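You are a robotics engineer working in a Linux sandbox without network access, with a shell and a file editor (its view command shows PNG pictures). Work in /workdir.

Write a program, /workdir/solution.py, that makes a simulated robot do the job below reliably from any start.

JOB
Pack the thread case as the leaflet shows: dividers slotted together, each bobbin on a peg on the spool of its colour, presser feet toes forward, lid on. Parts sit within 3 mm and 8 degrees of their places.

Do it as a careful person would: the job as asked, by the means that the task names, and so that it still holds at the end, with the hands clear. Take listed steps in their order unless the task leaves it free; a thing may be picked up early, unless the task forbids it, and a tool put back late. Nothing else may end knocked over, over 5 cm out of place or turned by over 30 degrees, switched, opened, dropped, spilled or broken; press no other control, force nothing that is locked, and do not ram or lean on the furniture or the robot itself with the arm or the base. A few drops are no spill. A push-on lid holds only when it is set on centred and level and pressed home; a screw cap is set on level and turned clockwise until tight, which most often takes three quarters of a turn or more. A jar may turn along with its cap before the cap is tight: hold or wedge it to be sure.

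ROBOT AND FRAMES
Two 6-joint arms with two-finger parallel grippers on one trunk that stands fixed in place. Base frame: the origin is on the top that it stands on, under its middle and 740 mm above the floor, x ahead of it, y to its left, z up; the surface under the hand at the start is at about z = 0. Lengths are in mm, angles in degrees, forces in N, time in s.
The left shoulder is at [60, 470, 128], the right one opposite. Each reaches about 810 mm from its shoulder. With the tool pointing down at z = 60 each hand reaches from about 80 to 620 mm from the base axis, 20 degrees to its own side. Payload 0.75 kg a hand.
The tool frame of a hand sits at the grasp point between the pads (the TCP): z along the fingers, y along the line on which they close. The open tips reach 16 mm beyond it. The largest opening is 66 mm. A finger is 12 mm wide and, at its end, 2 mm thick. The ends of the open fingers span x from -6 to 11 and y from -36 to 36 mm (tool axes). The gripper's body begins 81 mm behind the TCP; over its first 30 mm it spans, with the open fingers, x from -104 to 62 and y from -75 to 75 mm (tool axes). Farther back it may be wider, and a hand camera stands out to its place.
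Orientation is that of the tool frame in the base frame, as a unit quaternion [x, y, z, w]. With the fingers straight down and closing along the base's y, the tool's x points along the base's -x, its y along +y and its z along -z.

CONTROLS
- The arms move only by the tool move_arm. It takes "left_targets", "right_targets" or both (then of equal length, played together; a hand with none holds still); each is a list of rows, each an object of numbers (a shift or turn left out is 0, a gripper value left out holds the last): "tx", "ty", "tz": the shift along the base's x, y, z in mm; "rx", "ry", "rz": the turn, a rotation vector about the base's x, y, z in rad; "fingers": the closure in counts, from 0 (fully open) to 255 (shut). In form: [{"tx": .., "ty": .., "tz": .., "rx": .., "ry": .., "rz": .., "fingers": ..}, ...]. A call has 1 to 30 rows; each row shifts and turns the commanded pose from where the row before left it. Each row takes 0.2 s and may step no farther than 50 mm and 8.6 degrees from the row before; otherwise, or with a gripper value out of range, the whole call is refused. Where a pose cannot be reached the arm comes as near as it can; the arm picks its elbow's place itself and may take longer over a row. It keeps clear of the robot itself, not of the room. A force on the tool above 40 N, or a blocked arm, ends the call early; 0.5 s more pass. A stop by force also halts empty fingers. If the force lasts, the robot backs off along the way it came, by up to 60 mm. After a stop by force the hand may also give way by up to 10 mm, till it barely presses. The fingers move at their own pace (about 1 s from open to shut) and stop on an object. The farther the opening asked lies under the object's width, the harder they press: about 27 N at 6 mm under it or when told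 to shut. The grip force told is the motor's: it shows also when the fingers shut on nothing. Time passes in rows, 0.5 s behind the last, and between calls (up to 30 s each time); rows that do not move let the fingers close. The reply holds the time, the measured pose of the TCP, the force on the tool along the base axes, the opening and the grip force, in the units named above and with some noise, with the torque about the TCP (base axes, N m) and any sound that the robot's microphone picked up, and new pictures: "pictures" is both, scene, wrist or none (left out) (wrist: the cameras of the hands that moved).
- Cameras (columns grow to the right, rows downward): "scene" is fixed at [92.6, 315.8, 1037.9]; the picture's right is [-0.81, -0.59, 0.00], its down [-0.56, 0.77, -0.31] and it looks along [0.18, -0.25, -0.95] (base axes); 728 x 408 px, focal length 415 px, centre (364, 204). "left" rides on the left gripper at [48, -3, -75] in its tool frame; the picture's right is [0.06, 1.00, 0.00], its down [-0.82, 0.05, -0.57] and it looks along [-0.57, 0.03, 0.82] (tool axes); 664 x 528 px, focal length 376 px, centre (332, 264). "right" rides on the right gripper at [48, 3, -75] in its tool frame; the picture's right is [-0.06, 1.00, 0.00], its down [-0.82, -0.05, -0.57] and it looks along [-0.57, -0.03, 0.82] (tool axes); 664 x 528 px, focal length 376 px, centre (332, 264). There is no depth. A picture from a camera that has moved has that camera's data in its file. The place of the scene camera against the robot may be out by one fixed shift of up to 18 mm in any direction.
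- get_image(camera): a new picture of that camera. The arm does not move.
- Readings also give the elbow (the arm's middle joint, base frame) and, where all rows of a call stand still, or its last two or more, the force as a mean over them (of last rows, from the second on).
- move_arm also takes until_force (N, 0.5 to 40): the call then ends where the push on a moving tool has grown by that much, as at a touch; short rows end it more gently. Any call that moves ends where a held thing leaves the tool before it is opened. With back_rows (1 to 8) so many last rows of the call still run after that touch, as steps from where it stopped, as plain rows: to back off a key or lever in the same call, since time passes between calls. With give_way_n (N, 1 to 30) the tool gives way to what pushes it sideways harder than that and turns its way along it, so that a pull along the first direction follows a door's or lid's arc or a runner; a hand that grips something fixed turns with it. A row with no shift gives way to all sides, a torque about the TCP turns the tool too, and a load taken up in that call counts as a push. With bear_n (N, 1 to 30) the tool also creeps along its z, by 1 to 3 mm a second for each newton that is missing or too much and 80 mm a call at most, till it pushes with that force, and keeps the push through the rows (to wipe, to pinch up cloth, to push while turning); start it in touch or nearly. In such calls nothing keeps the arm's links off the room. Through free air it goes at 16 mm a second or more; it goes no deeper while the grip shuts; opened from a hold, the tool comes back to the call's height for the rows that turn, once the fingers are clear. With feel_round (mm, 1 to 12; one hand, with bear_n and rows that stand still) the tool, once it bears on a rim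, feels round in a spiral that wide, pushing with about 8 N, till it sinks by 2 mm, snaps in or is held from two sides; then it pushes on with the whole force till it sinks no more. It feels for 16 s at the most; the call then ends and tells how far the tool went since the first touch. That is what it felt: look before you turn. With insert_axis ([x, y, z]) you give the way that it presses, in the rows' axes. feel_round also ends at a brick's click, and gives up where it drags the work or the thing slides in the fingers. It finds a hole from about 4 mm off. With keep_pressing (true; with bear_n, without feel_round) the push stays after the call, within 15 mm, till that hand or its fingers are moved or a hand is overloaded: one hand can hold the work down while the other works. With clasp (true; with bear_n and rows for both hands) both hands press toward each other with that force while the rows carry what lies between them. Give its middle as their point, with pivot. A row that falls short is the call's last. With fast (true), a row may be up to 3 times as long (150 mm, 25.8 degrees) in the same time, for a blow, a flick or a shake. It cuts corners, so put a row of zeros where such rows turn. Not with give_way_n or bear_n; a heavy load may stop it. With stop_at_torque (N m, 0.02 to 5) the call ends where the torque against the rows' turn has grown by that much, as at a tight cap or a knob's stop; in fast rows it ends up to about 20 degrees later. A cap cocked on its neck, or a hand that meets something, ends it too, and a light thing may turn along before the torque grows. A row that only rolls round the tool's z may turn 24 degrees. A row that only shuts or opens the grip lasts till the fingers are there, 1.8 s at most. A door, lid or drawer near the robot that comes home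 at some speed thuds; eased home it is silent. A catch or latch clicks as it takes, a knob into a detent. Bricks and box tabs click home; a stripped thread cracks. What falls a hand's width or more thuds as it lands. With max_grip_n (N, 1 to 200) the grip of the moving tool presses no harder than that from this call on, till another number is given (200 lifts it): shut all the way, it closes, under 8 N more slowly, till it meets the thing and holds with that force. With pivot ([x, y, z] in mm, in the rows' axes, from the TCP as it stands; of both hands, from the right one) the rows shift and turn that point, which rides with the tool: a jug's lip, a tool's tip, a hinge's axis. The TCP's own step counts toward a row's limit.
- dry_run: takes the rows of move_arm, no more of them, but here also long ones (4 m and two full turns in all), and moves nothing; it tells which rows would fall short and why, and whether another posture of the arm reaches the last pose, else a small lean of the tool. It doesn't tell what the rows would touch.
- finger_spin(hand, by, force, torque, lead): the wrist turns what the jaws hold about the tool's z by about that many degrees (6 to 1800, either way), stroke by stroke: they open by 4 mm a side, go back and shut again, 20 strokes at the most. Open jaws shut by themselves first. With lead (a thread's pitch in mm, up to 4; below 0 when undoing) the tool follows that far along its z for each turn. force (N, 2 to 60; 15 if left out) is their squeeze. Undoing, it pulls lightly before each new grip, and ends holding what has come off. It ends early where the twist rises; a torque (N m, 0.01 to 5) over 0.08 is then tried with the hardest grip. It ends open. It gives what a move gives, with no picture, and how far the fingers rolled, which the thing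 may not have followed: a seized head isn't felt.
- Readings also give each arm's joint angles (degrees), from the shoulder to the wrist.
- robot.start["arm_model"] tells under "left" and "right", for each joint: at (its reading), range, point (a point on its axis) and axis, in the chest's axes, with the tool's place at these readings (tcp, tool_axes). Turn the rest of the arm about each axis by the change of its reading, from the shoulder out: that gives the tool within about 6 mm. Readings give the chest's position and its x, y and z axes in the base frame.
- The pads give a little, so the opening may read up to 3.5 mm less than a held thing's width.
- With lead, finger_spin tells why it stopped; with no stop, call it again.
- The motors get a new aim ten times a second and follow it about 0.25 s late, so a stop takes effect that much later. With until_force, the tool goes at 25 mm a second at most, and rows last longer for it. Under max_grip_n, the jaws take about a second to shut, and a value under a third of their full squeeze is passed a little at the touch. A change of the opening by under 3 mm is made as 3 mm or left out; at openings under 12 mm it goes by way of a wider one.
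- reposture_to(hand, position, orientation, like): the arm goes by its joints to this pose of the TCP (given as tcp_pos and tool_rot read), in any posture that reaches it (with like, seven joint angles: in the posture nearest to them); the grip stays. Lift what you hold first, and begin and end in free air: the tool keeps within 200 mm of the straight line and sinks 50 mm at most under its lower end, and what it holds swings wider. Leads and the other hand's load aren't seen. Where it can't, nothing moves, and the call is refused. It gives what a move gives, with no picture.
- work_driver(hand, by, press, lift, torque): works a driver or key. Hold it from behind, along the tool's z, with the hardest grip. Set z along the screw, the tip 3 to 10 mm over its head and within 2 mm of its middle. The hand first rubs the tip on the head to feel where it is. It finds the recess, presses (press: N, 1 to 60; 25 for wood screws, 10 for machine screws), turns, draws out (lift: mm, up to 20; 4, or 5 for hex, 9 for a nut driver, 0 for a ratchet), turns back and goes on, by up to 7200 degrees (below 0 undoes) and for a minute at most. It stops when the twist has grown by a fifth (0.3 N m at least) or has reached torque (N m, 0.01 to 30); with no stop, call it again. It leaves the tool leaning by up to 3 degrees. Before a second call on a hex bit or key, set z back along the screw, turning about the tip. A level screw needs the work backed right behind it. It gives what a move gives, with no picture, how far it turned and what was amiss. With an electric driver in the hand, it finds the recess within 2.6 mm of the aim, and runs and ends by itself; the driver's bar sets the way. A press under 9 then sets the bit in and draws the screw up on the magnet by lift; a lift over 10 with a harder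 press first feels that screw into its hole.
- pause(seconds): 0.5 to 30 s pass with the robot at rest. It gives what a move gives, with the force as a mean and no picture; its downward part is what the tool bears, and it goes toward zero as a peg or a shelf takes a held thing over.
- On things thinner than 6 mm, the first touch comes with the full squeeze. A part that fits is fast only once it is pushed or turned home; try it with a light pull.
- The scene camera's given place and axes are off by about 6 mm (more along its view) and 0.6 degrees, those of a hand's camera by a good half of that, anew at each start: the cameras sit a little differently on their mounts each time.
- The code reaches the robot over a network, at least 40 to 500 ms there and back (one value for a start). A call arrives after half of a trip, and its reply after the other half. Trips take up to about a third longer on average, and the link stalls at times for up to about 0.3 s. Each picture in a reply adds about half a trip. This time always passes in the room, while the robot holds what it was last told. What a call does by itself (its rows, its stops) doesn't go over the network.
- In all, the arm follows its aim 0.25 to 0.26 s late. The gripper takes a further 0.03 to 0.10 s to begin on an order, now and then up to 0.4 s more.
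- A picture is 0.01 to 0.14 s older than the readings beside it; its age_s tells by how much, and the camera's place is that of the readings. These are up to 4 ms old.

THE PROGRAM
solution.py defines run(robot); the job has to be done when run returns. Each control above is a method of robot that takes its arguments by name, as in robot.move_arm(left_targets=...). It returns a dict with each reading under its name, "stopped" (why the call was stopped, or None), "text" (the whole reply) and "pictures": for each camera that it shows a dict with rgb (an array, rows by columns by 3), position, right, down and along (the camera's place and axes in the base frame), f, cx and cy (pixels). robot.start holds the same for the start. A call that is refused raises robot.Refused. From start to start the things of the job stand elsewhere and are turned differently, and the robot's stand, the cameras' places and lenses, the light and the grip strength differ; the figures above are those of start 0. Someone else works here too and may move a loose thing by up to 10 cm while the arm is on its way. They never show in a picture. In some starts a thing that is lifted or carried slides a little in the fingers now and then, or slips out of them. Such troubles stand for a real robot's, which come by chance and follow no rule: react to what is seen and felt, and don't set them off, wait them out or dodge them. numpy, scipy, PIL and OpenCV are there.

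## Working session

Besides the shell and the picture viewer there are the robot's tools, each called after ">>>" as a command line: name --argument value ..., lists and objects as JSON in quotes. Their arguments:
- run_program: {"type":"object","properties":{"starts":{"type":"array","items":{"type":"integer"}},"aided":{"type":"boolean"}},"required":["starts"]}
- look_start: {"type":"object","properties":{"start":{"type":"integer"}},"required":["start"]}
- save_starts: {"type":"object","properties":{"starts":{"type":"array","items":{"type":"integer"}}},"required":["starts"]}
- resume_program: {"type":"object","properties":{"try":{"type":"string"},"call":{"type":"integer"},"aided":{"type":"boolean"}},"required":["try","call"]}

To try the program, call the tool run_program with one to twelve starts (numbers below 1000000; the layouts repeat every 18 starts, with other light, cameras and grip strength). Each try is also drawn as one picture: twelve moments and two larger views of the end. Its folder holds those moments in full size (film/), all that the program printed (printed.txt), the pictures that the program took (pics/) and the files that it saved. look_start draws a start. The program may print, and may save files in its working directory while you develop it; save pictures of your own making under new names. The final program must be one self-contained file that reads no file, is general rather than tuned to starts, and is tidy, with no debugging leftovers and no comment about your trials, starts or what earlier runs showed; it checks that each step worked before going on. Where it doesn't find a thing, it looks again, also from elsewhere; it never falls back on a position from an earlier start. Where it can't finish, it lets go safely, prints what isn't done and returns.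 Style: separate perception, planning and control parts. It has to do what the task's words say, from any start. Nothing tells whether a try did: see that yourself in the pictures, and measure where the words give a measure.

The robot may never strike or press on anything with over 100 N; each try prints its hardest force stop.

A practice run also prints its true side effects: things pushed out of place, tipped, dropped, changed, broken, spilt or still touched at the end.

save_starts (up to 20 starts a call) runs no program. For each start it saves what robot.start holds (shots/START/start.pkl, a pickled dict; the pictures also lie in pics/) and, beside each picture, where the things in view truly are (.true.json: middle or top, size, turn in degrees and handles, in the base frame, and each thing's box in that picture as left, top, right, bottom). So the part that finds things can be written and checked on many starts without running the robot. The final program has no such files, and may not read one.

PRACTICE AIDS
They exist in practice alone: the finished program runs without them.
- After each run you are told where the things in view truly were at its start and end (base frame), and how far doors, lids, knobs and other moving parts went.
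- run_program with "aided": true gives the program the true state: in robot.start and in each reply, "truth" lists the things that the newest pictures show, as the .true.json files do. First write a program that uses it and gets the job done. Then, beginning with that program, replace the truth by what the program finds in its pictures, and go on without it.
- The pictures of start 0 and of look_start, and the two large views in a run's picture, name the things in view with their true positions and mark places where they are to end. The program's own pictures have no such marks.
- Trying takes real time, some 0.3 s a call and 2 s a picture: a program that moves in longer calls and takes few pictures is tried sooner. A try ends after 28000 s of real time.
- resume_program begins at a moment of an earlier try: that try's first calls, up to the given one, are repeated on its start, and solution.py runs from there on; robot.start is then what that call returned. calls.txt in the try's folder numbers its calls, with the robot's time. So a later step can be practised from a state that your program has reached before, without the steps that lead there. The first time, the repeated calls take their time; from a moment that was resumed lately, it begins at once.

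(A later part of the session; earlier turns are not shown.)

```bash
cd /workdir/dev && cat p6_world.py
```

```text
# ============================================================================
# Perception: the things on the table
# ============================================================================

class Thing(Frame):
    """A part, holder or fixture. Its parent is the table, the thing that carries it, or a tool."""

    def __init__(self, name, kind):
        self.name, self.kind, self.parent, self.local = name, kind, None, None
        self.lost, self.handled, self.place = True, False, None

    def chain(self):
        """The things that carry this one, the lowest first, and then itself."""
        return [*self.parent.chain(), self] if isinstance(self.parent, Thing) else [self]

    def rides_on(self, other):
        return other in self.chain()

    def rides_on_table(self):
        return not isinstance(self.chain()[0].parent, Tool)

    def seated(self):
        """Whether the thing stands in its place, more or less."""
        return bool(self.place) and self.parent is self.place.parent and tilt_of(self.local) < 10 \
            and np.linalg.norm((self.local - self.place.local)[:3, 3]) < (4 if self.kind.captive else 12)

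    def ideal(self):
        """The pose that the thing would have if it and all that carries it were exactly in place."""
        return self.place.parent.ideal() @ self.place.local if self.place else self.pose

    def level(self):
        """A frame with upright axes at the thing's middle, in the thing's own frame."""
        return pose(self.kind.shape.middle, self.pose[:3, :3].T)

    def slack(self):
        """How the thing may have shifted unseen: a doubt, and the pose in the thing that it is about."""
        turn = min(300 / self.kind.shape.radius, 9)
        if isinstance(self.parent, Tool):
            return (2.5, 0.3, 3.5, 1, turn + 3, 1), inverse(self.local) @ pose(BITE)
        if self.seated() and self.kind is LID:
            return (3, 3, 2, 1.5, 1.5, 1.5), self.level()
        tightness = 12 if self.seated() and self.kind.captive else 2 if isinstance(self.parent, Thing) else 1
        return np.array([6, 6, 0.2, 0.2, 0.2, turn]) / tightness, self.level()


class Sighting:
    """Where a thing may be: how well it matches there, what it rests on, and its pose on the table."""

    def __init__(self, score, parent, t):
        self.score, self.parent, self.pose = score, parent, t


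class Probe:
    """Compares one view with one thing, at poses in the camera's frame."""

    def __init__(self, world, view, thing):
        self.world, self.view, self.thing, self.shape = world, view, thing, thing.kind.shape
        self.up, self.others = world.table_in(view)[:3, 2], world.bodies(view.camera, thing)
        self.guess, self.cov = world.belief.guess(view.camera, thing)
        self.doubt = np.sqrt(np.trace(self.cov[:3, :3]) / 2)
        self.slack, self.about = thing.slack()

    def in_view(self):
        return self.view.shows(apply(self.guess, self.thing.kind.skin)).mean() >= np.clip((self.doubt - 2) / 8, 0.02, 0.6)

    def fitted(self, start, loose=False):
        spread = carry_step(self.about) * self.slack * loose
        return fit_edges(self.view, lambda t: visible_edges(self.view, self.shape, t, self.others, self.up),
                         start, 2 * self.cov + spread @ spread.T)

    def colours(self, t):
        return Stencil(self.view, [(self.shape, np.eye(4))], t, self.up, self.others, 900).scores(t[None])[:, 0]

    def slid(self, reach, yaws):
        """The pose, within a reach on the table, at which the colours of the thing and its load match best."""
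        world, table = self.world, self.world.table_in(self.view)
        now = inverse(world.table.pose) @ self.thing.pose
        footing = standing(*now[:2, 3])
        group = [(body, inverse(footing) @ now @ t) for body, t in [(self.shape, np.eye(4))] + world.load_of(self.thing)]
        held = [(other.kind.shape, inverse(world.table.pose) @ other.pose) for other in world.known()
                if not other.rides_on_table() and other.kind is not LID]
        return table @ slide(self.view, table, group, footing, reach, yaws, held).pose @ group[0][1]

    def nearest(self):
        """The fit where the thing is believed to be."""
        if self.doubt > 6 and self.thing.rides_on_table():
            self.guess = self.slid(2.5 * self.doubt, [0])
        return self.fitted(self.guess)

    def shifted(self, near):
        """A clearly better fit within the thing's slack, if there is one. A held part may have swung far about the pads."""
        swings = np.multiply((0, -1.2, 1.2, -2.4, 2.4), self.slack[4]) if isinstance(self.thing.parent, Tool) else [0]
        starts = [self.guess @ self.about @ pose(rotation=spin(1, swing)) @ inverse(self.about) for swing in swings]
        best, bar = None, 2 * self.colours(near.pose)[0] + (0.6 if len(swings) > 1 else 0.4)
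        for fit in filter(None, (self.fitted(start, True) for start in starts)):
            vote = favour(self.view, self.shape, near.pose, fit.pose, self.up, self.others)
            if vote is not None:
                merit = vote + 3 * np.log(fit.support / near.support) + 2 * self.colours(fit.pose)[0]
                best, bar = (fit, merit) if merit > bar else (best, bar)
        return best

    def outdone(self, fit, match):
        """Whether a large thing, which partly fits where it was even after a long shift, fits better farther off."""
        if self.shape.radius < 50 or self.thing.parent is not self.world.table:
            return False
        far = self.fitted(self.slid(110, (-20, 0, 20)), True)
        return bool(far) and far.count > fit.count / 2 and np.abs(apply(far.pose - fit.pose, self.shape.hull)).max() > 8 \
            and far.match > fit.match and far.match + self.colours(far.pose)[0] > fit.match + match + 0.1


class World:
    """Keeps the belief about all things up to date with the pictures."""

    RESTING = (0.15, 0.3, 0.3)
    SURE, CONFIRMED, LIKELY = 0.72, 0.45, 0.3
    PLAIN_LABEL = 12

    def __init__(self, belief, hands):
        self.belief, self.hands, self.things = belief, hands, []
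        self.table = belief.add(Frame(None, np.eye(4)), (0.001, 0.001, 1.5, 0.1, 0.1, 0.001))
        self.overhead, self.finger_fits, self.false_leads = None, {hand: 0 for hand in hands}, []
        self.wall = Thing('wall', BACK_WALL)
        self.set(Thing('pole', POLE), self.table, standing(-8, 0), 0.1, 0.1)
        for hand in hands:
            self.set(Thing('arm base', ARM_BASE), self.table, standing(*hand.linkage.shoulder[:2]), 0.1, 0.1)

    # -- the things -----------------------------------------------------------

    def set(self, thing, parent, local, mm, degrees, resting=RESTING):
        """Takes a thing to rest at a pose, with a doubt about its place and heading."""
        thing.parent, thing.local, thing.lost = parent, local, False
        self.belief.put(thing, parent, local, (mm, mm, *resting, degrees), thing.level())
        if thing not in self.things:
            shape = thing.kind.shape
            twins = [other for other in self.things if other.kind.shape.radius == shape.radius]
            thing.scale = twins[0].scale if twins else self.belief.add(Scale((0, 0, 0.8 * shape.height)), [0.3 + 15 / shape.radius])
            self.things.append(thing)

    def known(self):
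        lost = [thing for thing in self.things if thing.lost]
        return [thing for thing in self.things if not any(thing.rides_on(other) for other in lost)]

    def load_of(self, thing):
        """What a thing carries, as bodies in its frame."""
        riders = [other for other in self.things if other is not thing and other.rides_on(thing) and not other.lost]
        return [(other.kind.shape, inverse(thing.pose) @ other.pose) for other in riders if other.kind not in (LID, BACK_WALL)]

    def bodies(self, frame, but=None):
        """Shape and pose in a frame of each thing that can hide another; the glass lid, once lifted, is looked through."""
        base = inverse(frame.pose)
        return [(thing.kind.shape, base @ thing.pose) for thing in self.known()
                if thing is not but and (thing.kind is not LID or thing.parent is self.table)]

    def jostled(self, thing):
        """A thing that was touched may have given way a little, and so may what it rests on."""
        if isinstance(thing, Thing):
            slack, about = thing.slack()
            self.belief.loosen(thing, np.divide(slack, 8 if thing.parent is self.table else 4), about)
            self.jostled(thing.parent)

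    def take_up(self, hand, thing, grasp):
        """The pads centre and square a part; along them it stays where it was."""
        bite = pose(BITE)
        off = step_of(inverse(hand.tool.pose @ bite) @ thing.pose @ grasp @ bite) * (1, 0, 1, 0, 1, 0)
        local = bite @ nudge(off) @ inverse(grasp @ bite)
        self.belief.put(thing, hand.tool, local, (0.6, 0.3, 0.6, 0.8, 1.2, 0.8), inverse(local) @ bite)
        hand.hold(thing)
        thing.handled = True

    def set_down(self, thing, parent, seat):
        """A held part comes to rest near a seat, as far off it as it is now and the seat allows."""
        play = 0.5 if thing.kind.captive and parent is not self.table else 4
        off = apply(inverse(parent.pose) @ thing.pose - seat, thing.kind.sole).mean(0)
        self.set(thing, parent, standing(*np.clip(off[:2], -play, play)) @ seat, min(play, 1), min(2 * play, 2), (0.35, 0.2, 0.2))

    def square_up(self, thing):
        """Of the frames that a symmetric part can be given, takes the one that lines up with its place."""
        if not self.load_of(thing):
            self.belief.turn(thing, max(thing.kind.turns, key=lambda turn: np.trace(inverse(thing.place.local) @ thing.local @ turn)))

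    # -- views ----------------------------------------------------------------

    def table_in(self, view):
        return inverse(view.camera.pose) @ self.table.pose

    def balanced(self, view):
        table = self.table_in(view)
        pixels = np.argwhere(view.free[::BALANCE_GRID, ::BALANCE_GRID])[:, ::-1] * float(BALANCE_GRID)
        eye, rays = inverse(table)[:3, 3], view.rays(pixels) @ table[:3, :3]
        x, y, _ = (eye + rays * eye[2] / np.maximum(-rays[:, 2:], 1e-3)).T
        pixels = pixels[(x > AREA[0][0]) & (x < AREA[0][1]) & (np.abs(y) < 560)]
        if len(pixels) > 20:
            balance(view, self.bodies(view.camera), table[:3, 2], pixels)
        return view

    def hand_view(self, hand):
        """The hand's newest picture. The first ones also tell how the camera sits, by the fingers in them."""
        view = View(hand.picture, hand.camera)
        if self.finger_fits[hand] < 4 and hand.gap > 60:
            self.finger_fits[hand] += 1
            fit = fit_edges(view, lambda t: finger_edges(hand.gap), *self.belief.guess(hand.camera, hand.tool))
            self.belief.observe(hand.camera, hand.tool, fit)
        hide_fingers(view, hand.camera.local, hand.gap)
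        return self.balanced(view)

    def overhead_view(self, picture):
        if self.overhead is None:
            axes = Rotation.from_matrix(np.array([picture['right'], picture['down'], picture['along']]).T).as_matrix()
            self.overhead = self.belief.add(Frame(None, pose(picture['position'], axes)), (9, 9, 12, 0.5, 0.5, 0.5))
        view = View(picture, self.overhead)
        for hand in self.hands:
            tool, joints, _ = hand.linkage.frames(hand.tool.q)
            chain = apply(inverse(self.overhead.pose), [*joints[1:4], apply(tool, (-10, 0, -100)), tool[:3, 3]])
            for a, b, width in zip(chain, chain[1:], (130, 110, 130, 120)):
                ends = np.round(view.project(np.array([a, b]))).astype(int)
                cv2.line(view.free, *map(tuple, ends.tolist()), 0, int(width * view.f / a[2]))
        return self.balanced(view)

    def kept(self, view):
        """Gives a view a frame of its own, so that it stays true when the hand moves on."""
        view.camera = self.belief.add(Frame(view.camera, np.eye(4)), np.zeros(6))
        self.belief.attach(view.camera, None)
        return view

    def discard(self, views):
        for view in views:
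            if view.camera is not self.overhead:
                self.belief.remove(view.camera)

    # -- measuring ------------------------------------------------------------

    def measure(self, view, thing, loose=False, wary=False):
        """Refines a thing's pose with a view. True if it is there, False if it is not, None if the view cannot tell.

        A loose thing may have shifted since it was last seen; if wary, such a shift is not followed and gives False.
        """
        probe = Probe(self, view, thing)
        if not probe.in_view():
            return None
        near = probe.nearest()
        fit = loose and near and probe.shifted(near) or near
        shifted = fit is not near
        match, weight = probe.colours(fit.pose if fit else probe.guess)
        if not thing.rides_on_table() or any(other.kind is LID and other.parent is not self.table for other in self.things):
            match = max(match, 0.05)
        if not fit or fit.match < 0.13 or match + fit.match < np.clip(probe.doubt / 12, 0.2, 0.55) + 0.15 * shifted:
            return False if weight > 2 else None
        if shifted and wary or loose and probe.outdone(fit, match):
            return False
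        if shifted:
            self.belief.loosen(thing, *thing.slack())
        self.belief.observe(view.camera, thing, fit)
        return True

    def face_case(self, case, views):
        """Turns the case's frame so that its label is in front. Gives how clearly the views tell."""
        along = np.r_[np.linspace(-30, 30, 20), np.linspace(-90, -45, 10), np.linspace(45, 90, 10)]
        strip, evidence = np.c_[along, np.full(40, -69), np.full(40, 12)], 0
        for view, side in itertools.product(views, (1, -1)):
            t = inverse(view.camera.pose) @ case.pose @ standing(0, 0, 0, 90 - 90 * side)
            seen = apply(t, strip)
            shown = view.shows(seen) & (cast_all(self.bodies(view.camera, case), seen / seen[:, 2:])[0] > seen[:, 2])
            height = 16 * view.f / seen[10, 2] * (t[:3, 1] @ unit(seen[10]))
            if shown[:20].sum() > 8 and shown[20:].sum() > 4 and height > 3:
                light = view.tones(seen)[:, 2]
                contrast = np.median(light[:20][shown[:20]]) - np.median(light[20:][shown[20:]])
                evidence += side * np.clip(contrast / 0.3 - 1, -1, 1) * (height - 3)
        if evidence < 0:
            self.belief.turn(case, standing(0, 0, 0, 180))
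        return abs(evidence)

    # -- searching ------------------------------------------------------------

    def support(self, xy):
        """What lies under a point of the table, and the height of its top there."""
        best = self.table, 0.0
        for thing in self.known():
            if thing.kind in (CASE, RACK, BOBBIN_STRIP, PEG_STRIP):
                t = inverse(thing.pose) @ self.table.pose
                height = 200 - thing.kind.shape.cast(apply(t, (*xy, 200)), -t[None, :3, 2])[0][0]
                best = (thing, height) if height > best[1] else best
        return best

    def vacant(self, points, kind):
        """Which points over the table are not taken by a known thing; a small part may be in the case or under the glass."""
        free = np.ones(points.shape[:-1], bool)
        for thing in self.known():
            shape = thing.kind.shape
            if thing.rides_on_table() and (thing.kind not in (CASE, LID) or kind.shape.radius > 50):
                local = apply(inverse(thing.pose) @ self.table.pose, np.insert(points[..., :2], 2, 10, -1))
                low, high = shape.hull.min(0) - (2, 2, 90), shape.hull.max(0) + (2, 2, 90)
                inside = ((local > low) & (local < high)).all(-1)
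                if tilt_of(thing.pose) > 30:
                    inside &= np.linalg.norm(local - shape.middle, axis=-1) < shape.radius
                elif shape.round:
                    inside &= np.linalg.norm(local[..., :2], axis=-1) < high[0]
                free &= ~inside
        for other, spot in self.false_leads:
            free &= (other is not kind) | (np.linalg.norm(points[..., :2] - spot, axis=-1) > 15)
        return free

    def seats_for(self, thing):
        """The empty seats of the holders that take a thing, with the one it was last in and the one it belongs in."""
        seats = [(holder, seat) for holder in self.things for holder_kind, poses, kinds in SEATS
                 if holder.kind is holder_kind and thing.kind in kinds for seat in poses]
        seats += [(at.parent, at.local) for at in (thing, thing.place) if at and thing.handled]
        return [(holder, seat) for holder, seat in seats if holder in self.known()
                and not any(other.parent is holder and np.abs(other.local - seat).max() < 9 for other in self.known())]

    def sightings(self, thing, views, rests, load, near):
        """Where a thing may be, in a seat or on the table in one of some rests."""
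        views, others, found = [(view, self.table_in(view)) for view in views], self.bodies(self.table), []
        kind = thing.kind
        group = [(kind.shape, np.eye(4)), *load]

        def close(points):
            return near is None or np.linalg.norm(points[..., :2] - near, axis=-1) < kind.shape.radius + 15

        for holder, seat in self.seats_for(thing):
            t = inverse(self.table.pose) @ holder.pose @ seat
            if close(t[:3, 3]):
                found.append((holder, sight(views, group, t, 0, [0], others), np.eye(4)))
                found[-1][1].score += 0.12 * (thing.seated() and holder is thing.parent)
        solid, clear = ([body for body in others if (body[0] is CASE.shape) == hollow] for hollow in (False, True))
        leads = spots(views, kind.mark, 20 if near is None else 4, lambda points: self.vacant(points, kind) & close(points), solid, clear)
        for rank, xy in enumerate(leads):
            if any(match.score > 1 - 0.06 * rank for _, match, _ in found if match.score > 0.4):
                break
            parent, height = self.support(xy)
            for rest in rests:
                period = 360 if load or tilt_of(rest) > 1 else 1 if kind.shape.round else 360 / len(kind.turns)
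                match = sight(views, [(shape, rest @ t) for shape, t in group], standing(*xy, height),
                              0.4 * kind.mark.radius + 2, np.arange(0, period, 20), others)
                if self.vacant(apply(match.pose @ rest, kind.shape.middle), kind):
                    found.append((parent, match, rest))
        found = sorted(found, key=lambda each: -each[1].score)[:8]
        return [Sighting(match.score + outline_match(match, kind.shape, rest, others) - 0.08 * (tilt_of(rest) > 1), parent, match.pose @ rest)
                for parent, match, rest in found if match.score > 0.05]

    def adopt(self, thing, sighting, views):
        """Takes a sighting for true and refines it with the views, the nearest first."""
        views = sorted(views, key=lambda view: np.linalg.norm(view.camera.pose[:3, 3] - sighting.pose[:3, 3]))
        unsure = np.sqrt(np.trace(self.belief.guess(None, views[0].camera)[1][:3, :3])) > 12
        local = inverse(sighting.parent.pose) @ self.table.pose @ sighting.pose
        self.set(thing, sighting.parent, local, 20 if unsure else 2.5 + thing.kind.shape.radius / 40, 4)
        for view in views[:8]:
            self.measure(view, thing)

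    def find(self, thing, views, least=LIKELY, near=None):
        """Looks for a lost thing, anywhere or near a spot. Gives how well it matched, or 0 if it stays lost."""
        kind, loads = thing.kind, [self.load_of(thing)] if thing in self.things else thing.kind.loads
        found = [sighting for load in loads for sighting in self.sightings(thing, views, kind.rests[:1], load, near)]
        if len(kind.rests) > 1 and all(sighting.score < self.SURE + 0.15 for sighting in found):
            found += self.sightings(thing, views, kind.rests[1:], [], near)
        best = max(found, key=lambda sighting: sighting.score, default=None)
        if best is None or best.score < least:
            return 0
        self.adopt(thing, best, views)
        return best.score

    def find_leaflet(self, leaflet, views):
        """The board stands beyond the things, before the wall, and faces the robot."""
        tables = [(view, self.table_in(view)) for view in views]
        match = sight(tables, [(LEAFLET.shape, np.eye(4))], standing(560, 0, 0, -90), 200, [0], ())
        self.adopt(leaflet, Sighting(match.score, self.table, match.pose), views)
        self.set(self.wall, leaflet, np.eye(4), 0.1, 0.1)
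```

```bash
cd /workdir/dev && cat p7_plan.py p8_hand.py
```

```text
# ============================================================================
# Planning: where a hand fits, how to hold a part, and the way there
# ============================================================================

class Setback(Exception):
    """A step did not work out; the caller looks again and tries anew."""


BITE = np.array([0, 0, 11.0])
WIDEST, SPREAD = 65.9, 12.0


def heading(position, yaw, pitch):
    """A tool pose that points down, with the fingers leaning ahead by a pitch."""
    return pose(position, spin(2, yaw) @ spin(1, 180 - pitch))


@functools.lru_cache(None)
def gripper_points(gap):
    """Points on the fingers' ends, and on the rest of the gripper, in the tool frame."""
    fingers = [lattice(((-4.9 - 0.37 * up, 4.9 + 0.2 * up), (gap / 2, gap / 2 + 1.5 + 0.45 * up), (16 - up, 16 - up)), 4 + up / 8)
               for up in range(0, 44, 4)]
    roots = lattice(((-30, 30), (gap / 2, gap / 2 + 25), (-78, -36)), 14)
    boxes = (((-38, 38), (-75, 75), (-115, -78)), ((-104, -38), (-22, 22), (-125, -81)),
             ((36, 66), (-17, 17), (-105, -70)), ((-40, 40), (-40, 40), (-250, -115)))
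    fingers = np.vstack(fingers)
    return (np.vstack([fingers, fingers * (1, -1, 1)]),
            np.vstack([roots, roots * (1, -1, 1)] + [lattice(box, 16) for box in boxes]))


@functools.lru_cache(None)
def grasps_of(grip, flips):
    """The tool poses, in a part's frame, that meet a grip."""
    poses = [heading((0, 0, 0), 90 * (1 - grip.axis) + flip, pitch) for flip in flips for pitch in np.arange(-180, 180, 7.5)]
    return np.array([pose(grip.point) @ t @ pose(-BITE) for t in poses])


class Relief:
    """How high things stand over each millimetre of the table, widened by several margins."""

    MARGINS = (0.6, 2, 4, 8, 16)
    CORNER, SIZE = np.array([-200, -800]), np.array([1100, 1600])

    def __init__(self, bodies):
        solids = sorted((apply(t, solid) for shape, t in bodies for solid in shape.solids), key=lambda solid: solid[:, 2].max())
        self.maps = np.zeros((len(self.MARGINS), *self.SIZE[::-1]), np.uint16)
        for layer, margin in zip(self.maps, self.MARGINS):
            layer[:] = 5 * margin
            for solid in solids:
                outline = cv2.convexHull(np.round((solid[:, :2] - self.CORNER) * 16).astype(np.int32))
                height = int(10 * (solid[:, 2].max() + 0.6 * margin))
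                cv2.fillConvexPoly(layer, outline, height, shift=4)
                cv2.polylines(layer, [outline], True, height, max(int(2 * margin - 1), 1), shift=4)

    def room(self, poses, points):
        """For each pose, how many of the margins the points keep."""
        placed = points.astype(np.float32) @ poses[:, :3, :3].transpose(0, 2, 1).astype(np.float32)
        placed += (poses[:, None, :3, 3] - np.r_[self.CORNER - 0.5, 0]).astype(np.float32)
        x, y = (np.clip(placed[..., i].astype(np.int32), 0, self.SIZE[i] - 1) for i in (0, 1))
        cells, heights = y * self.SIZE[0] + x, 10 * placed[..., 2]
        kept, left = np.zeros(len(poses), int), np.arange(len(poses))
        for layer in self.maps:
            left = left[(heights[left] > layer.ravel()[cells[left]]).all(1)]
            kept[left] += 1
        return kept


class Place:
    """Where a part is to rest: a pose in a parent, and the heights over it at which the part enters a close fit."""

    def __init__(self, parent, local, lips=(), skyline=0):
        self.parent, self.local, self.lips, self.depth = parent, local, lips, max(lips, default=0)
        self.hover = max(self.depth + 25, 45, skyline + 8 - self.pose[2, 3])

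    @property
    def pose(self):
        return self.parent.pose @ self.local


class Hold:
    """A way to take a part to a place: the hand, the grip, and the tool's pose in the part."""

    def __init__(self, cost, hand, grip, grasp, place):
        self.cost, self.hand, self.grip, self.grasp, self.place = cost, hand, grip, grasp, place


class Planner:
    FINGER_COSTS = np.array([3, 1, 0.3, 0, 0])
    BODY_COSTS = np.array([np.inf, np.inf, np.inf, 4, 0.8, 0])
    TRAVEL_HEIGHT, RELAY_COST = 110, 9

    def __init__(self, world):
        self.world = world

    def relief(self, *but):
        return Relief([(thing.kind.shape, thing.pose) for thing in self.world.known() if thing.rides_on_table() and thing not in but])

    @staticmethod
    def strain(hand, tools, bend=15):
        """How awkward each tool pose is for an arm; infinite where it cannot be reached."""
        q = hand.tool.angles(tools)
        lean = np.degrees(np.arccos(np.clip(-tools[..., 2, 2], -1, 1)))
        excess = np.stack([lean / 30, (61 - q[..., 2]) / 18, (q[..., 2] - 150) / 10, (np.abs(q[..., 3]) - 60) / 60,
                           (35 - q[..., 4]) / 15, (q[..., 4] - 110) / 10, (np.abs(q[..., 5]) - 145) / 15])
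        return np.where(hand.linkage.allows(q, bend) & (lean < 72), (np.maximum(excess, 0) ** 2).sum(0), np.inf)

    def stances(self, hand, relief, tools, gap, rise, graze=np.inf):
        """The cost of coming straight down on each tool pose; without a relief, for the arm alone."""
        cost = np.full(tools.shape[:-2], np.inf)
        down = tools[..., 2, 2] < -0.3
        cost[down] = np.maximum(self.strain(hand, tools[down]), 0.7 * self.strain(hand, raised(tools[down], rise), 10))
        if relief is not None:
            for points, costs in zip(gripper_points(round(min(gap, WIDEST))), (np.r_[graze, self.FINGER_COSTS], self.BODY_COSTS)):
                usable = np.isfinite(cost)
                cost[usable] += costs[relief.room(tools[usable], points)]
        return cost

    def options(self, kind, t, hands, relief, spread, rise):
        """For a part at a pose: the costs of all grasps (by the part's turn and the grasp) for each hand and grip."""
        flips = (0,) if kind.shape.round else (0, 180)
        return {(hand, grip): self.stances(hand, relief, t @ kind.turns[:, None] @ grasps_of(grip, flips), grip.width + spread, rise)
                for hand in hands for grip in kind.grips}

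    @staticmethod
    def join(kind, takes, leaves, place):
        """The cheapest hold that is among the options at both ends."""
        totals = {key: takes[key].min(0) + leaves[key].min(0) + key[1].cost for key in takes}
        hand, grip = key = min(totals, key=lambda key: totals[key].min())
        best = totals[key].argmin()
        grasp = grasps_of(grip, (0,) if kind.shape.round else (0, 180))[best]
        return Hold(totals[key][best], hand, grip, kind.turns[takes[key][:, best].argmin()] @ grasp, place)

    def direct(self, thing, place, hands):
        kind, relief = thing.kind, self.relief(thing)
        takes = self.options(kind, thing.pose, hands, relief, SPREAD, 30)
        return self.join(kind, takes, self.options(kind, place.pose, hands, relief, 5, place.hover), place)

    def free_spots(self, relief, radius):
        """Bare spots of the table between the arms, those that both reach best first."""
        bare = (relief.maps[0, ::10, ::10] < 10).astype(np.uint8)
        room = 10 * cv2.distanceTransform(bare, cv2.DIST_L2, 5)[::3, ::3]
        spots = np.stack(np.meshgrid(*(np.arange(0, size, 30) for size in Relief.SIZE)), -1) + Relief.CORNER
        x, y = np.moveaxis(spots, -1, 0)
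        merit = np.minimum(room - radius, 45) * 3 - np.hypot(x - 60, np.abs(y) + 470)
        usable = (room > radius + 14) & (x > 40) & (x < 520) & (np.abs(y) < 340)
        return spots[usable][np.argsort(-merit[usable])]

    def stopovers(self, thing, relief, lying):
        """Places on the table where a part may be set down on its way."""
        kind, spots = thing.kind, []
        for spot in self.free_spots(relief, np.linalg.norm(kind.shape.hull[:, :2], axis=1).max()):
            if all(np.linalg.norm(spot - other) > 55 for other in spots):
                spots.append(spot)
        poses = [standing(*spot, 0, yaw) @ rest for spot in spots[:14] for rest in kind.rests[:1 + 3 * lying]
                 for yaw in ([0] if kind.shape.round and tilt_of(rest) < 1 else range(0, 360, 30))]
        return [Place(self.world.table, t) for t in poses]

    def transfer(self, thing, place):
        """The hold that takes a part to its place or, if there is no good one, to a stopover."""
        hands, kind, relief = self.world.hands, thing.kind, self.relief(thing)
        takes = self.options(kind, thing.pose, hands, relief, SPREAD, 30)
        leaves = self.options(kind, place.pose, hands, relief, 5, place.hover)
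        best = self.join(kind, takes, leaves, place)
        if best.cost < self.RELAY_COST + 3:
            return best

        def via(stop, among):
            there = self.options(kind, stop.pose, hands, among, SPREAD, 30)
            first = self.join(kind, takes, there, stop)
            first.cost += self.join(kind, there, leaves, place).cost + self.RELAY_COST
            return first

        stops = self.stopovers(thing, relief, tilt_of(thing.pose) > 30)
        rough = sorted((via(stop, None) for stop in stops), key=lambda hold: hold.cost)
        best = min([best] + [via(hold.place, relief) for hold in rough[:12]], key=lambda hold: hold.cost)
        if not np.isfinite(best.cost):
            raise Setback(f'no way to take the {thing.name} to its place')
        return best

    def turn_at(self, hand, place, relief=None):
        """The cost of setting the held part down at a place, and its best turn there. A laden part keeps its heading."""
        turns = hand.held.kind.turns[:1 if self.world.load_of(hand.held) else None]
        tools = place.pose @ turns @ inverse(hand.held.local)
        costs = self.stances(hand, relief or self.relief(), tools, hand.gap + 5, place.hover, graze=10)
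        costs = costs + np.nan_to_num(np.abs(hand.tool.angles(tools) - hand.tool.q)[:, 5]) / 500
        return costs.min(), turns[costs.argmin()]

    def opening(self, hand):
        """How wide the fingers can open to let go without touching the neighbours."""
        relief, tool = self.relief(*hand.held.place.parent.chain()[1:]), hand.tool.pose[None]
        gaps = np.clip(hand.gap + np.array([14, 11, 8.5, 6]), 13, WIDEST)
        return next((gap for gap in gaps if relief.room(tool, gripper_points(round(gap))[0])[0] > 1), gaps[-1])

    def refuge(self, hand):
        """The best place on the table for the held part, upright if that can be."""
        relief = self.relief()
        places = self.stopovers(hand.held, relief, True)
        costs = [self.turn_at(hand, place, relief)[0] + 20 * (tilt_of(place.local) > 1) for place in places]
        if not np.isfinite(costs).any():
            raise Setback(f'there is no place to set the {hand.held.name} down')
        return places[np.argmin(costs)]

    def lookout(self, hand, tool):
        """A tool pose above and behind another, from which the open hand sees what is there."""
        tools = np.array([raised(tool, up) @ pose((0, 0, -back)) for up, back in ((25, 50), (45, 30), (15, 75), (60, 60), (35, 15), (90, 90))])
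        return tools[np.argmin(self.stances(hand, self.relief(), tools, WIDEST, 0) + 0.7 * np.arange(len(tools)))]

    def vantage(self, hand, point, distance, wish):
        """The cost of the best tool pose from which the camera sees a point clear of the fingers, and that pose."""
        ahead = hand.camera.local[:3, 3] + distance * np.array([-np.sin(0.3), 0, np.cos(0.3)])
        tools = np.array([heading(point, yaw, pitch) @ pose(-ahead) for yaw in range(0, 360, 15) for pitch in range(-15, 60, 15)])
        costs = self.stances(hand, self.relief(), tools, WIDEST, 0) + wish(tools)
        costs = costs + np.nan_to_num(np.abs(hand.tool.angles(tools) - hand.tool.q).max(1)) / 150
        return costs.min(), tools[costs.argmin()]

    def route(self, hand, goal, gap):
        """Joint readings for the way up, across and down to a tool pose."""
        relief, start = self.relief(), hand.tool.pose
        points = [cloud for width in {gap, hand.gap} for cloud in gripper_points(round(width))]
        points = np.vstack(points + ([apply(hand.held.local, hand.held.kind.skin)] if hand.held else []))
        lowest = [apply(t, points)[:, 2].min() for t in (start, goal)]
        near = np.linalg.norm(apply(start, points) - apply(goal, points), axis=1).max() < 110
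        for level in [0] * int(near) + list(self.TRAVEL_HEIGHT + np.array([0, 25, 60, 110, 170])):
            ends = [hand.linkage.pulled_in(raised(t, level - low)) if low < level else t for t, low in zip((start, goal), lowest)]
            a, b = hand.tool.angles(ends[0]) if lowest[0] < level else hand.tool.q, hand.tool.angles(ends[1])
            if hand.linkage.allows(b, 6) and np.isfinite(a).all():
                across = np.array([hand.tool.pose_at(q) for q in np.linspace(a, b, int(np.abs(a - b).max() / 2) + 3)])
                room = relief.room(across, points)
                if room.min() >= min(4, room[0], room[-1]) and room[1:].min() >= 2:
                    return (hand.line(start, ends[0], 40) if lowest[0] < level else []) + [b] + \
                        (hand.line(ends[1], goal, 30) if lowest[1] < level else [])
        raise Setback(f'no clear way for the {hand.side} hand')


# ============================================================================
# Control: one arm with its gripper and camera
# ============================================================================

class Hand:
    """Moves one arm by its joints, making up for their droop and friction."""

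    PLAY = np.array([0.27, 0.17, 0.39, 0.05, 0.04, 0.2])
    PLAY_BY_LOAD = np.array([0, 0.063, 0, 0, 0, 0])
    DROOP = np.array([0, 0.06, 0.19, 0, 0.09, 0])
    DROOP_BY_LOAD = np.array([0, 0.14, 0.09, 0, 0, 0])

    def __init__(self, robot, side, belief, readings):
        self.robot, self.side, self.belief = robot, side, belief
        self.linkage = Linkage(robot.start, side)
        self.sign = 1 if side == 'left' else -1
        self.tool = belief.add(Tool(self.linkage, self.angles_in(readings)), Tool.DOUBT)
        mount = pose((49, -2.7 * self.sign, -72.8), spin(0, -2.41 * self.sign) @ spin(1, -35.03) @ spin(2, 90 - 4.2 * self.sign))
        self.camera = belief.add(Frame(self.tool, mount), (3, 3, 5.5, 0.25, 0.25, 0.25))
        self.droop, self.aim, self.held = self.DROOP.copy(), None, None
        self.read(readings)

    def angles_in(self, reply):
        """The joint angles, from the joints' and the tool's readings together."""
        told = pose(reply[self.side + '_tcp_pos'], Rotation.from_quat(reply[self.side + '_tool_rot']).as_matrix())
        q = np.delete(reply[self.side + '_joint angles'], 2)
        tool, slopes = self.linkage.tool(q), self.linkage.slopes(q)
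        miss = np.r_[told[:3, 3] - tool[:3, 3], step_of(pose(rotation=told[:3, :3] @ tool[:3, :3].T))[3:]]
        return q + np.linalg.solve(slopes.T @ slopes + 6 * np.eye(6), slopes.T @ miss)

    def read(self, reply):
        self.belief.moved(self.tool, self.angles_in(reply))
        self.gap = reply[self.side + '_finger_gap']
        self.picture = (reply.get('pictures') or {}).get(self.side)

    def hold(self, thing):
        self.held, self.linkage.payload = thing, thing.kind.mass if thing else 0.0

    def anchor(self):
        """Gives the arm a command that is known exactly, right where it stands."""
        self.aim = self.tool.q - self.droop_at(self.tool.q)
        tool = self.linkage.tool(self.aim)
        self.call(self.robot.reposture_to, hand=self.side, position=tool[:3, 3].tolist(),
                  orientation=Rotation.from_matrix(tool[:3, :3]).as_quat().tolist(), like=np.insert(self.tool.q, 2, 0).tolist())

    def droop_at(self, q):
        return self.droop + self.DROOP_BY_LOAD * self.linkage.loads(q)

    def aim_for(self, q, lead):
        aim = q - self.droop_at(q) + lead * (self.PLAY + self.PLAY_BY_LOAD * np.abs(self.linkage.loads(q)))
        aim[2] = max(aim[2], Linkage.STRAIGHT + 5)
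        return aim

    def rows_between(self, aims):
        tools = [self.linkage.tool(aim) for aim in aims]
        return np.array([np.r_[b[:3, 3] - a[:3, 3], Rotation.from_matrix(b[:3, :3] @ a[:3, :3].T).as_rotvec()]
                         for a, b in zip(tools, tools[1:])])

    def follow(self, path, gap=None, picture=False, free=True):
        """Goes through a list of joint readings. Only a free move teaches the arm its droop."""
        if not np.isfinite(path).all():
            raise Setback(f'the {self.side} arm does not reach')
        if self.aim is None:
            self.anchor()
        rows, last, lead = [], self.tool.q, np.zeros(6)
        for q in path:
            lead = np.clip(lead + (q - last) / 0.12, -1, 1)
            start, end = self.aim + np.clip(self.aim_for(last, lead) - self.aim, -1.6, 1.6), self.aim_for(q, lead)
            for count in itertools.count(max(1, int(np.abs(q - last).max() / 9))):
                leg = self.rows_between([self.aim] + list(np.linspace(start, end, count + 1)[1:]))
                if np.linalg.norm(leg[:, :3], axis=1).max() < 45 and np.linalg.norm(leg[:, 3:], axis=1).max() < 0.145:
                    break
            rows += [dict(zip(('tx', 'ty', 'tz', 'rx', 'ry', 'rz'), row.tolist())) for row in leg]
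            last, self.aim = q, end
        if gap is not None:
            rows[0]['fingers'] = self.counts(gap)
        far = np.abs(last - self.tool.q).max() > 15
        self.send(rows + [{}], picture)
        if free:
            self.droop += (self.tool.q - last) * (0.5 if far else 0.25)

    def send(self, rows, picture=False, **options):
        for first in range(0, len(rows), 30):
            wanted = 'wrist' if picture and first + 30 >= len(rows) else 'none'
            self.call(self.robot.move_arm, **{self.side + '_targets': rows[first:first + 30]}, pictures=wanted, **options)

    def call(self, control, **arguments):
        try:
            reply = control(**arguments)
            self.read(reply)
            trouble = reply['stopped'] or 'out of reach' in reply['text'] and 'out of reach'
        except self.robot.Refused as refusal:
            trouble = str(refusal)
        if trouble:
            self.aim = None
            raise Setback(f'the {self.side} arm stopped: {trouble}')

    def line(self, start, goal, spacing):
        """Joint readings along the straight way between two poses of the fingers."""
        step = step_of(inverse(start) @ goal)
        count = int(max(np.linalg.norm(step[:3]), 4 * np.linalg.norm(step[3:])) / spacing) + 1
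        path = [self.tool.angles(start @ nudge(step * share)) for share in np.arange(1, count + 1) / count]
        if not self.linkage.allows(np.array(path), 3).all():
            raise Setback(f'the {self.side} arm does not reach')
        return path

    def glide(self, goal, spacing=12, **options):
        self.follow(self.line(self.tool.pose, goal, spacing), **options)

    def settle(self, goal, points, within, upward=0.4):
        """Small moves till some points of the tool are where the goal has them. A nearly right wrist is left alone."""
        for _ in range(3):
            now = self.tool.pose
            miss = apply(goal, points) - apply(now, points)
            if np.linalg.norm(miss * (1, 1, upward), axis=1).max() < within:
                return
            turn = step_of(pose(rotation=goal[:3, :3] @ now[:3, :3].T))[3:]
            if np.linalg.norm(turn[:2]) > 0.9:
                self.glide(goal)
                continue
            slopes = (carry_step(pose(now[:3, 3] - apply(now, points.mean(0)))) @ self.linkage.slopes(self.tool.q))[[0, 1, 2, 5]]
            step = np.linalg.solve(slopes[:, [0, 1, 2, 5]], np.r_[miss.mean(0), turn[2]])
            self.follow([self.tool.q + np.insert(step, 3, (0, 0))])

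    def wiggle(self, seat, top, bottom, width):
        """Lowers the held part from one height over its seat to another, rubbing it to and fro so that it finds its way in."""
        beat = 2 * np.pi * np.arange(1, 29)
        fade = np.minimum(np.arange(27, -1, -1) / 4, 1)
        length = width * (1.8 if self.held.kind.shape.radius > 50 else 1)
        steps = zip(fade * length * np.sin(beat / 25), fade * width * np.sin(beat / 6), np.linspace(top, bottom, 28), fade * 0.4 * np.sin(beat / 10))
        self.follow([self.tool.angles(seat @ standing(*step) @ inverse(self.held.local)) for step in steps], free=False)

    def counts(self, gap):
        return float(np.clip(255 * (1 - gap / WIDEST), 0, 255))

    def open(self, gap):
        """Stops pressing, so that the fingers do not spring off what they hold, and opens them."""
        self.hold(None)
        self.follow([self.tool.q], free=False)
        self.send([{'fingers': self.counts(gap)}, {}])

    def shut(self, force):
        self.send([{'fingers': 255}, {}], max_grip_n=force)

    def snap(self):
        self.picture = self.robot.get_image(camera=self.side)['pictures'][self.side]
```

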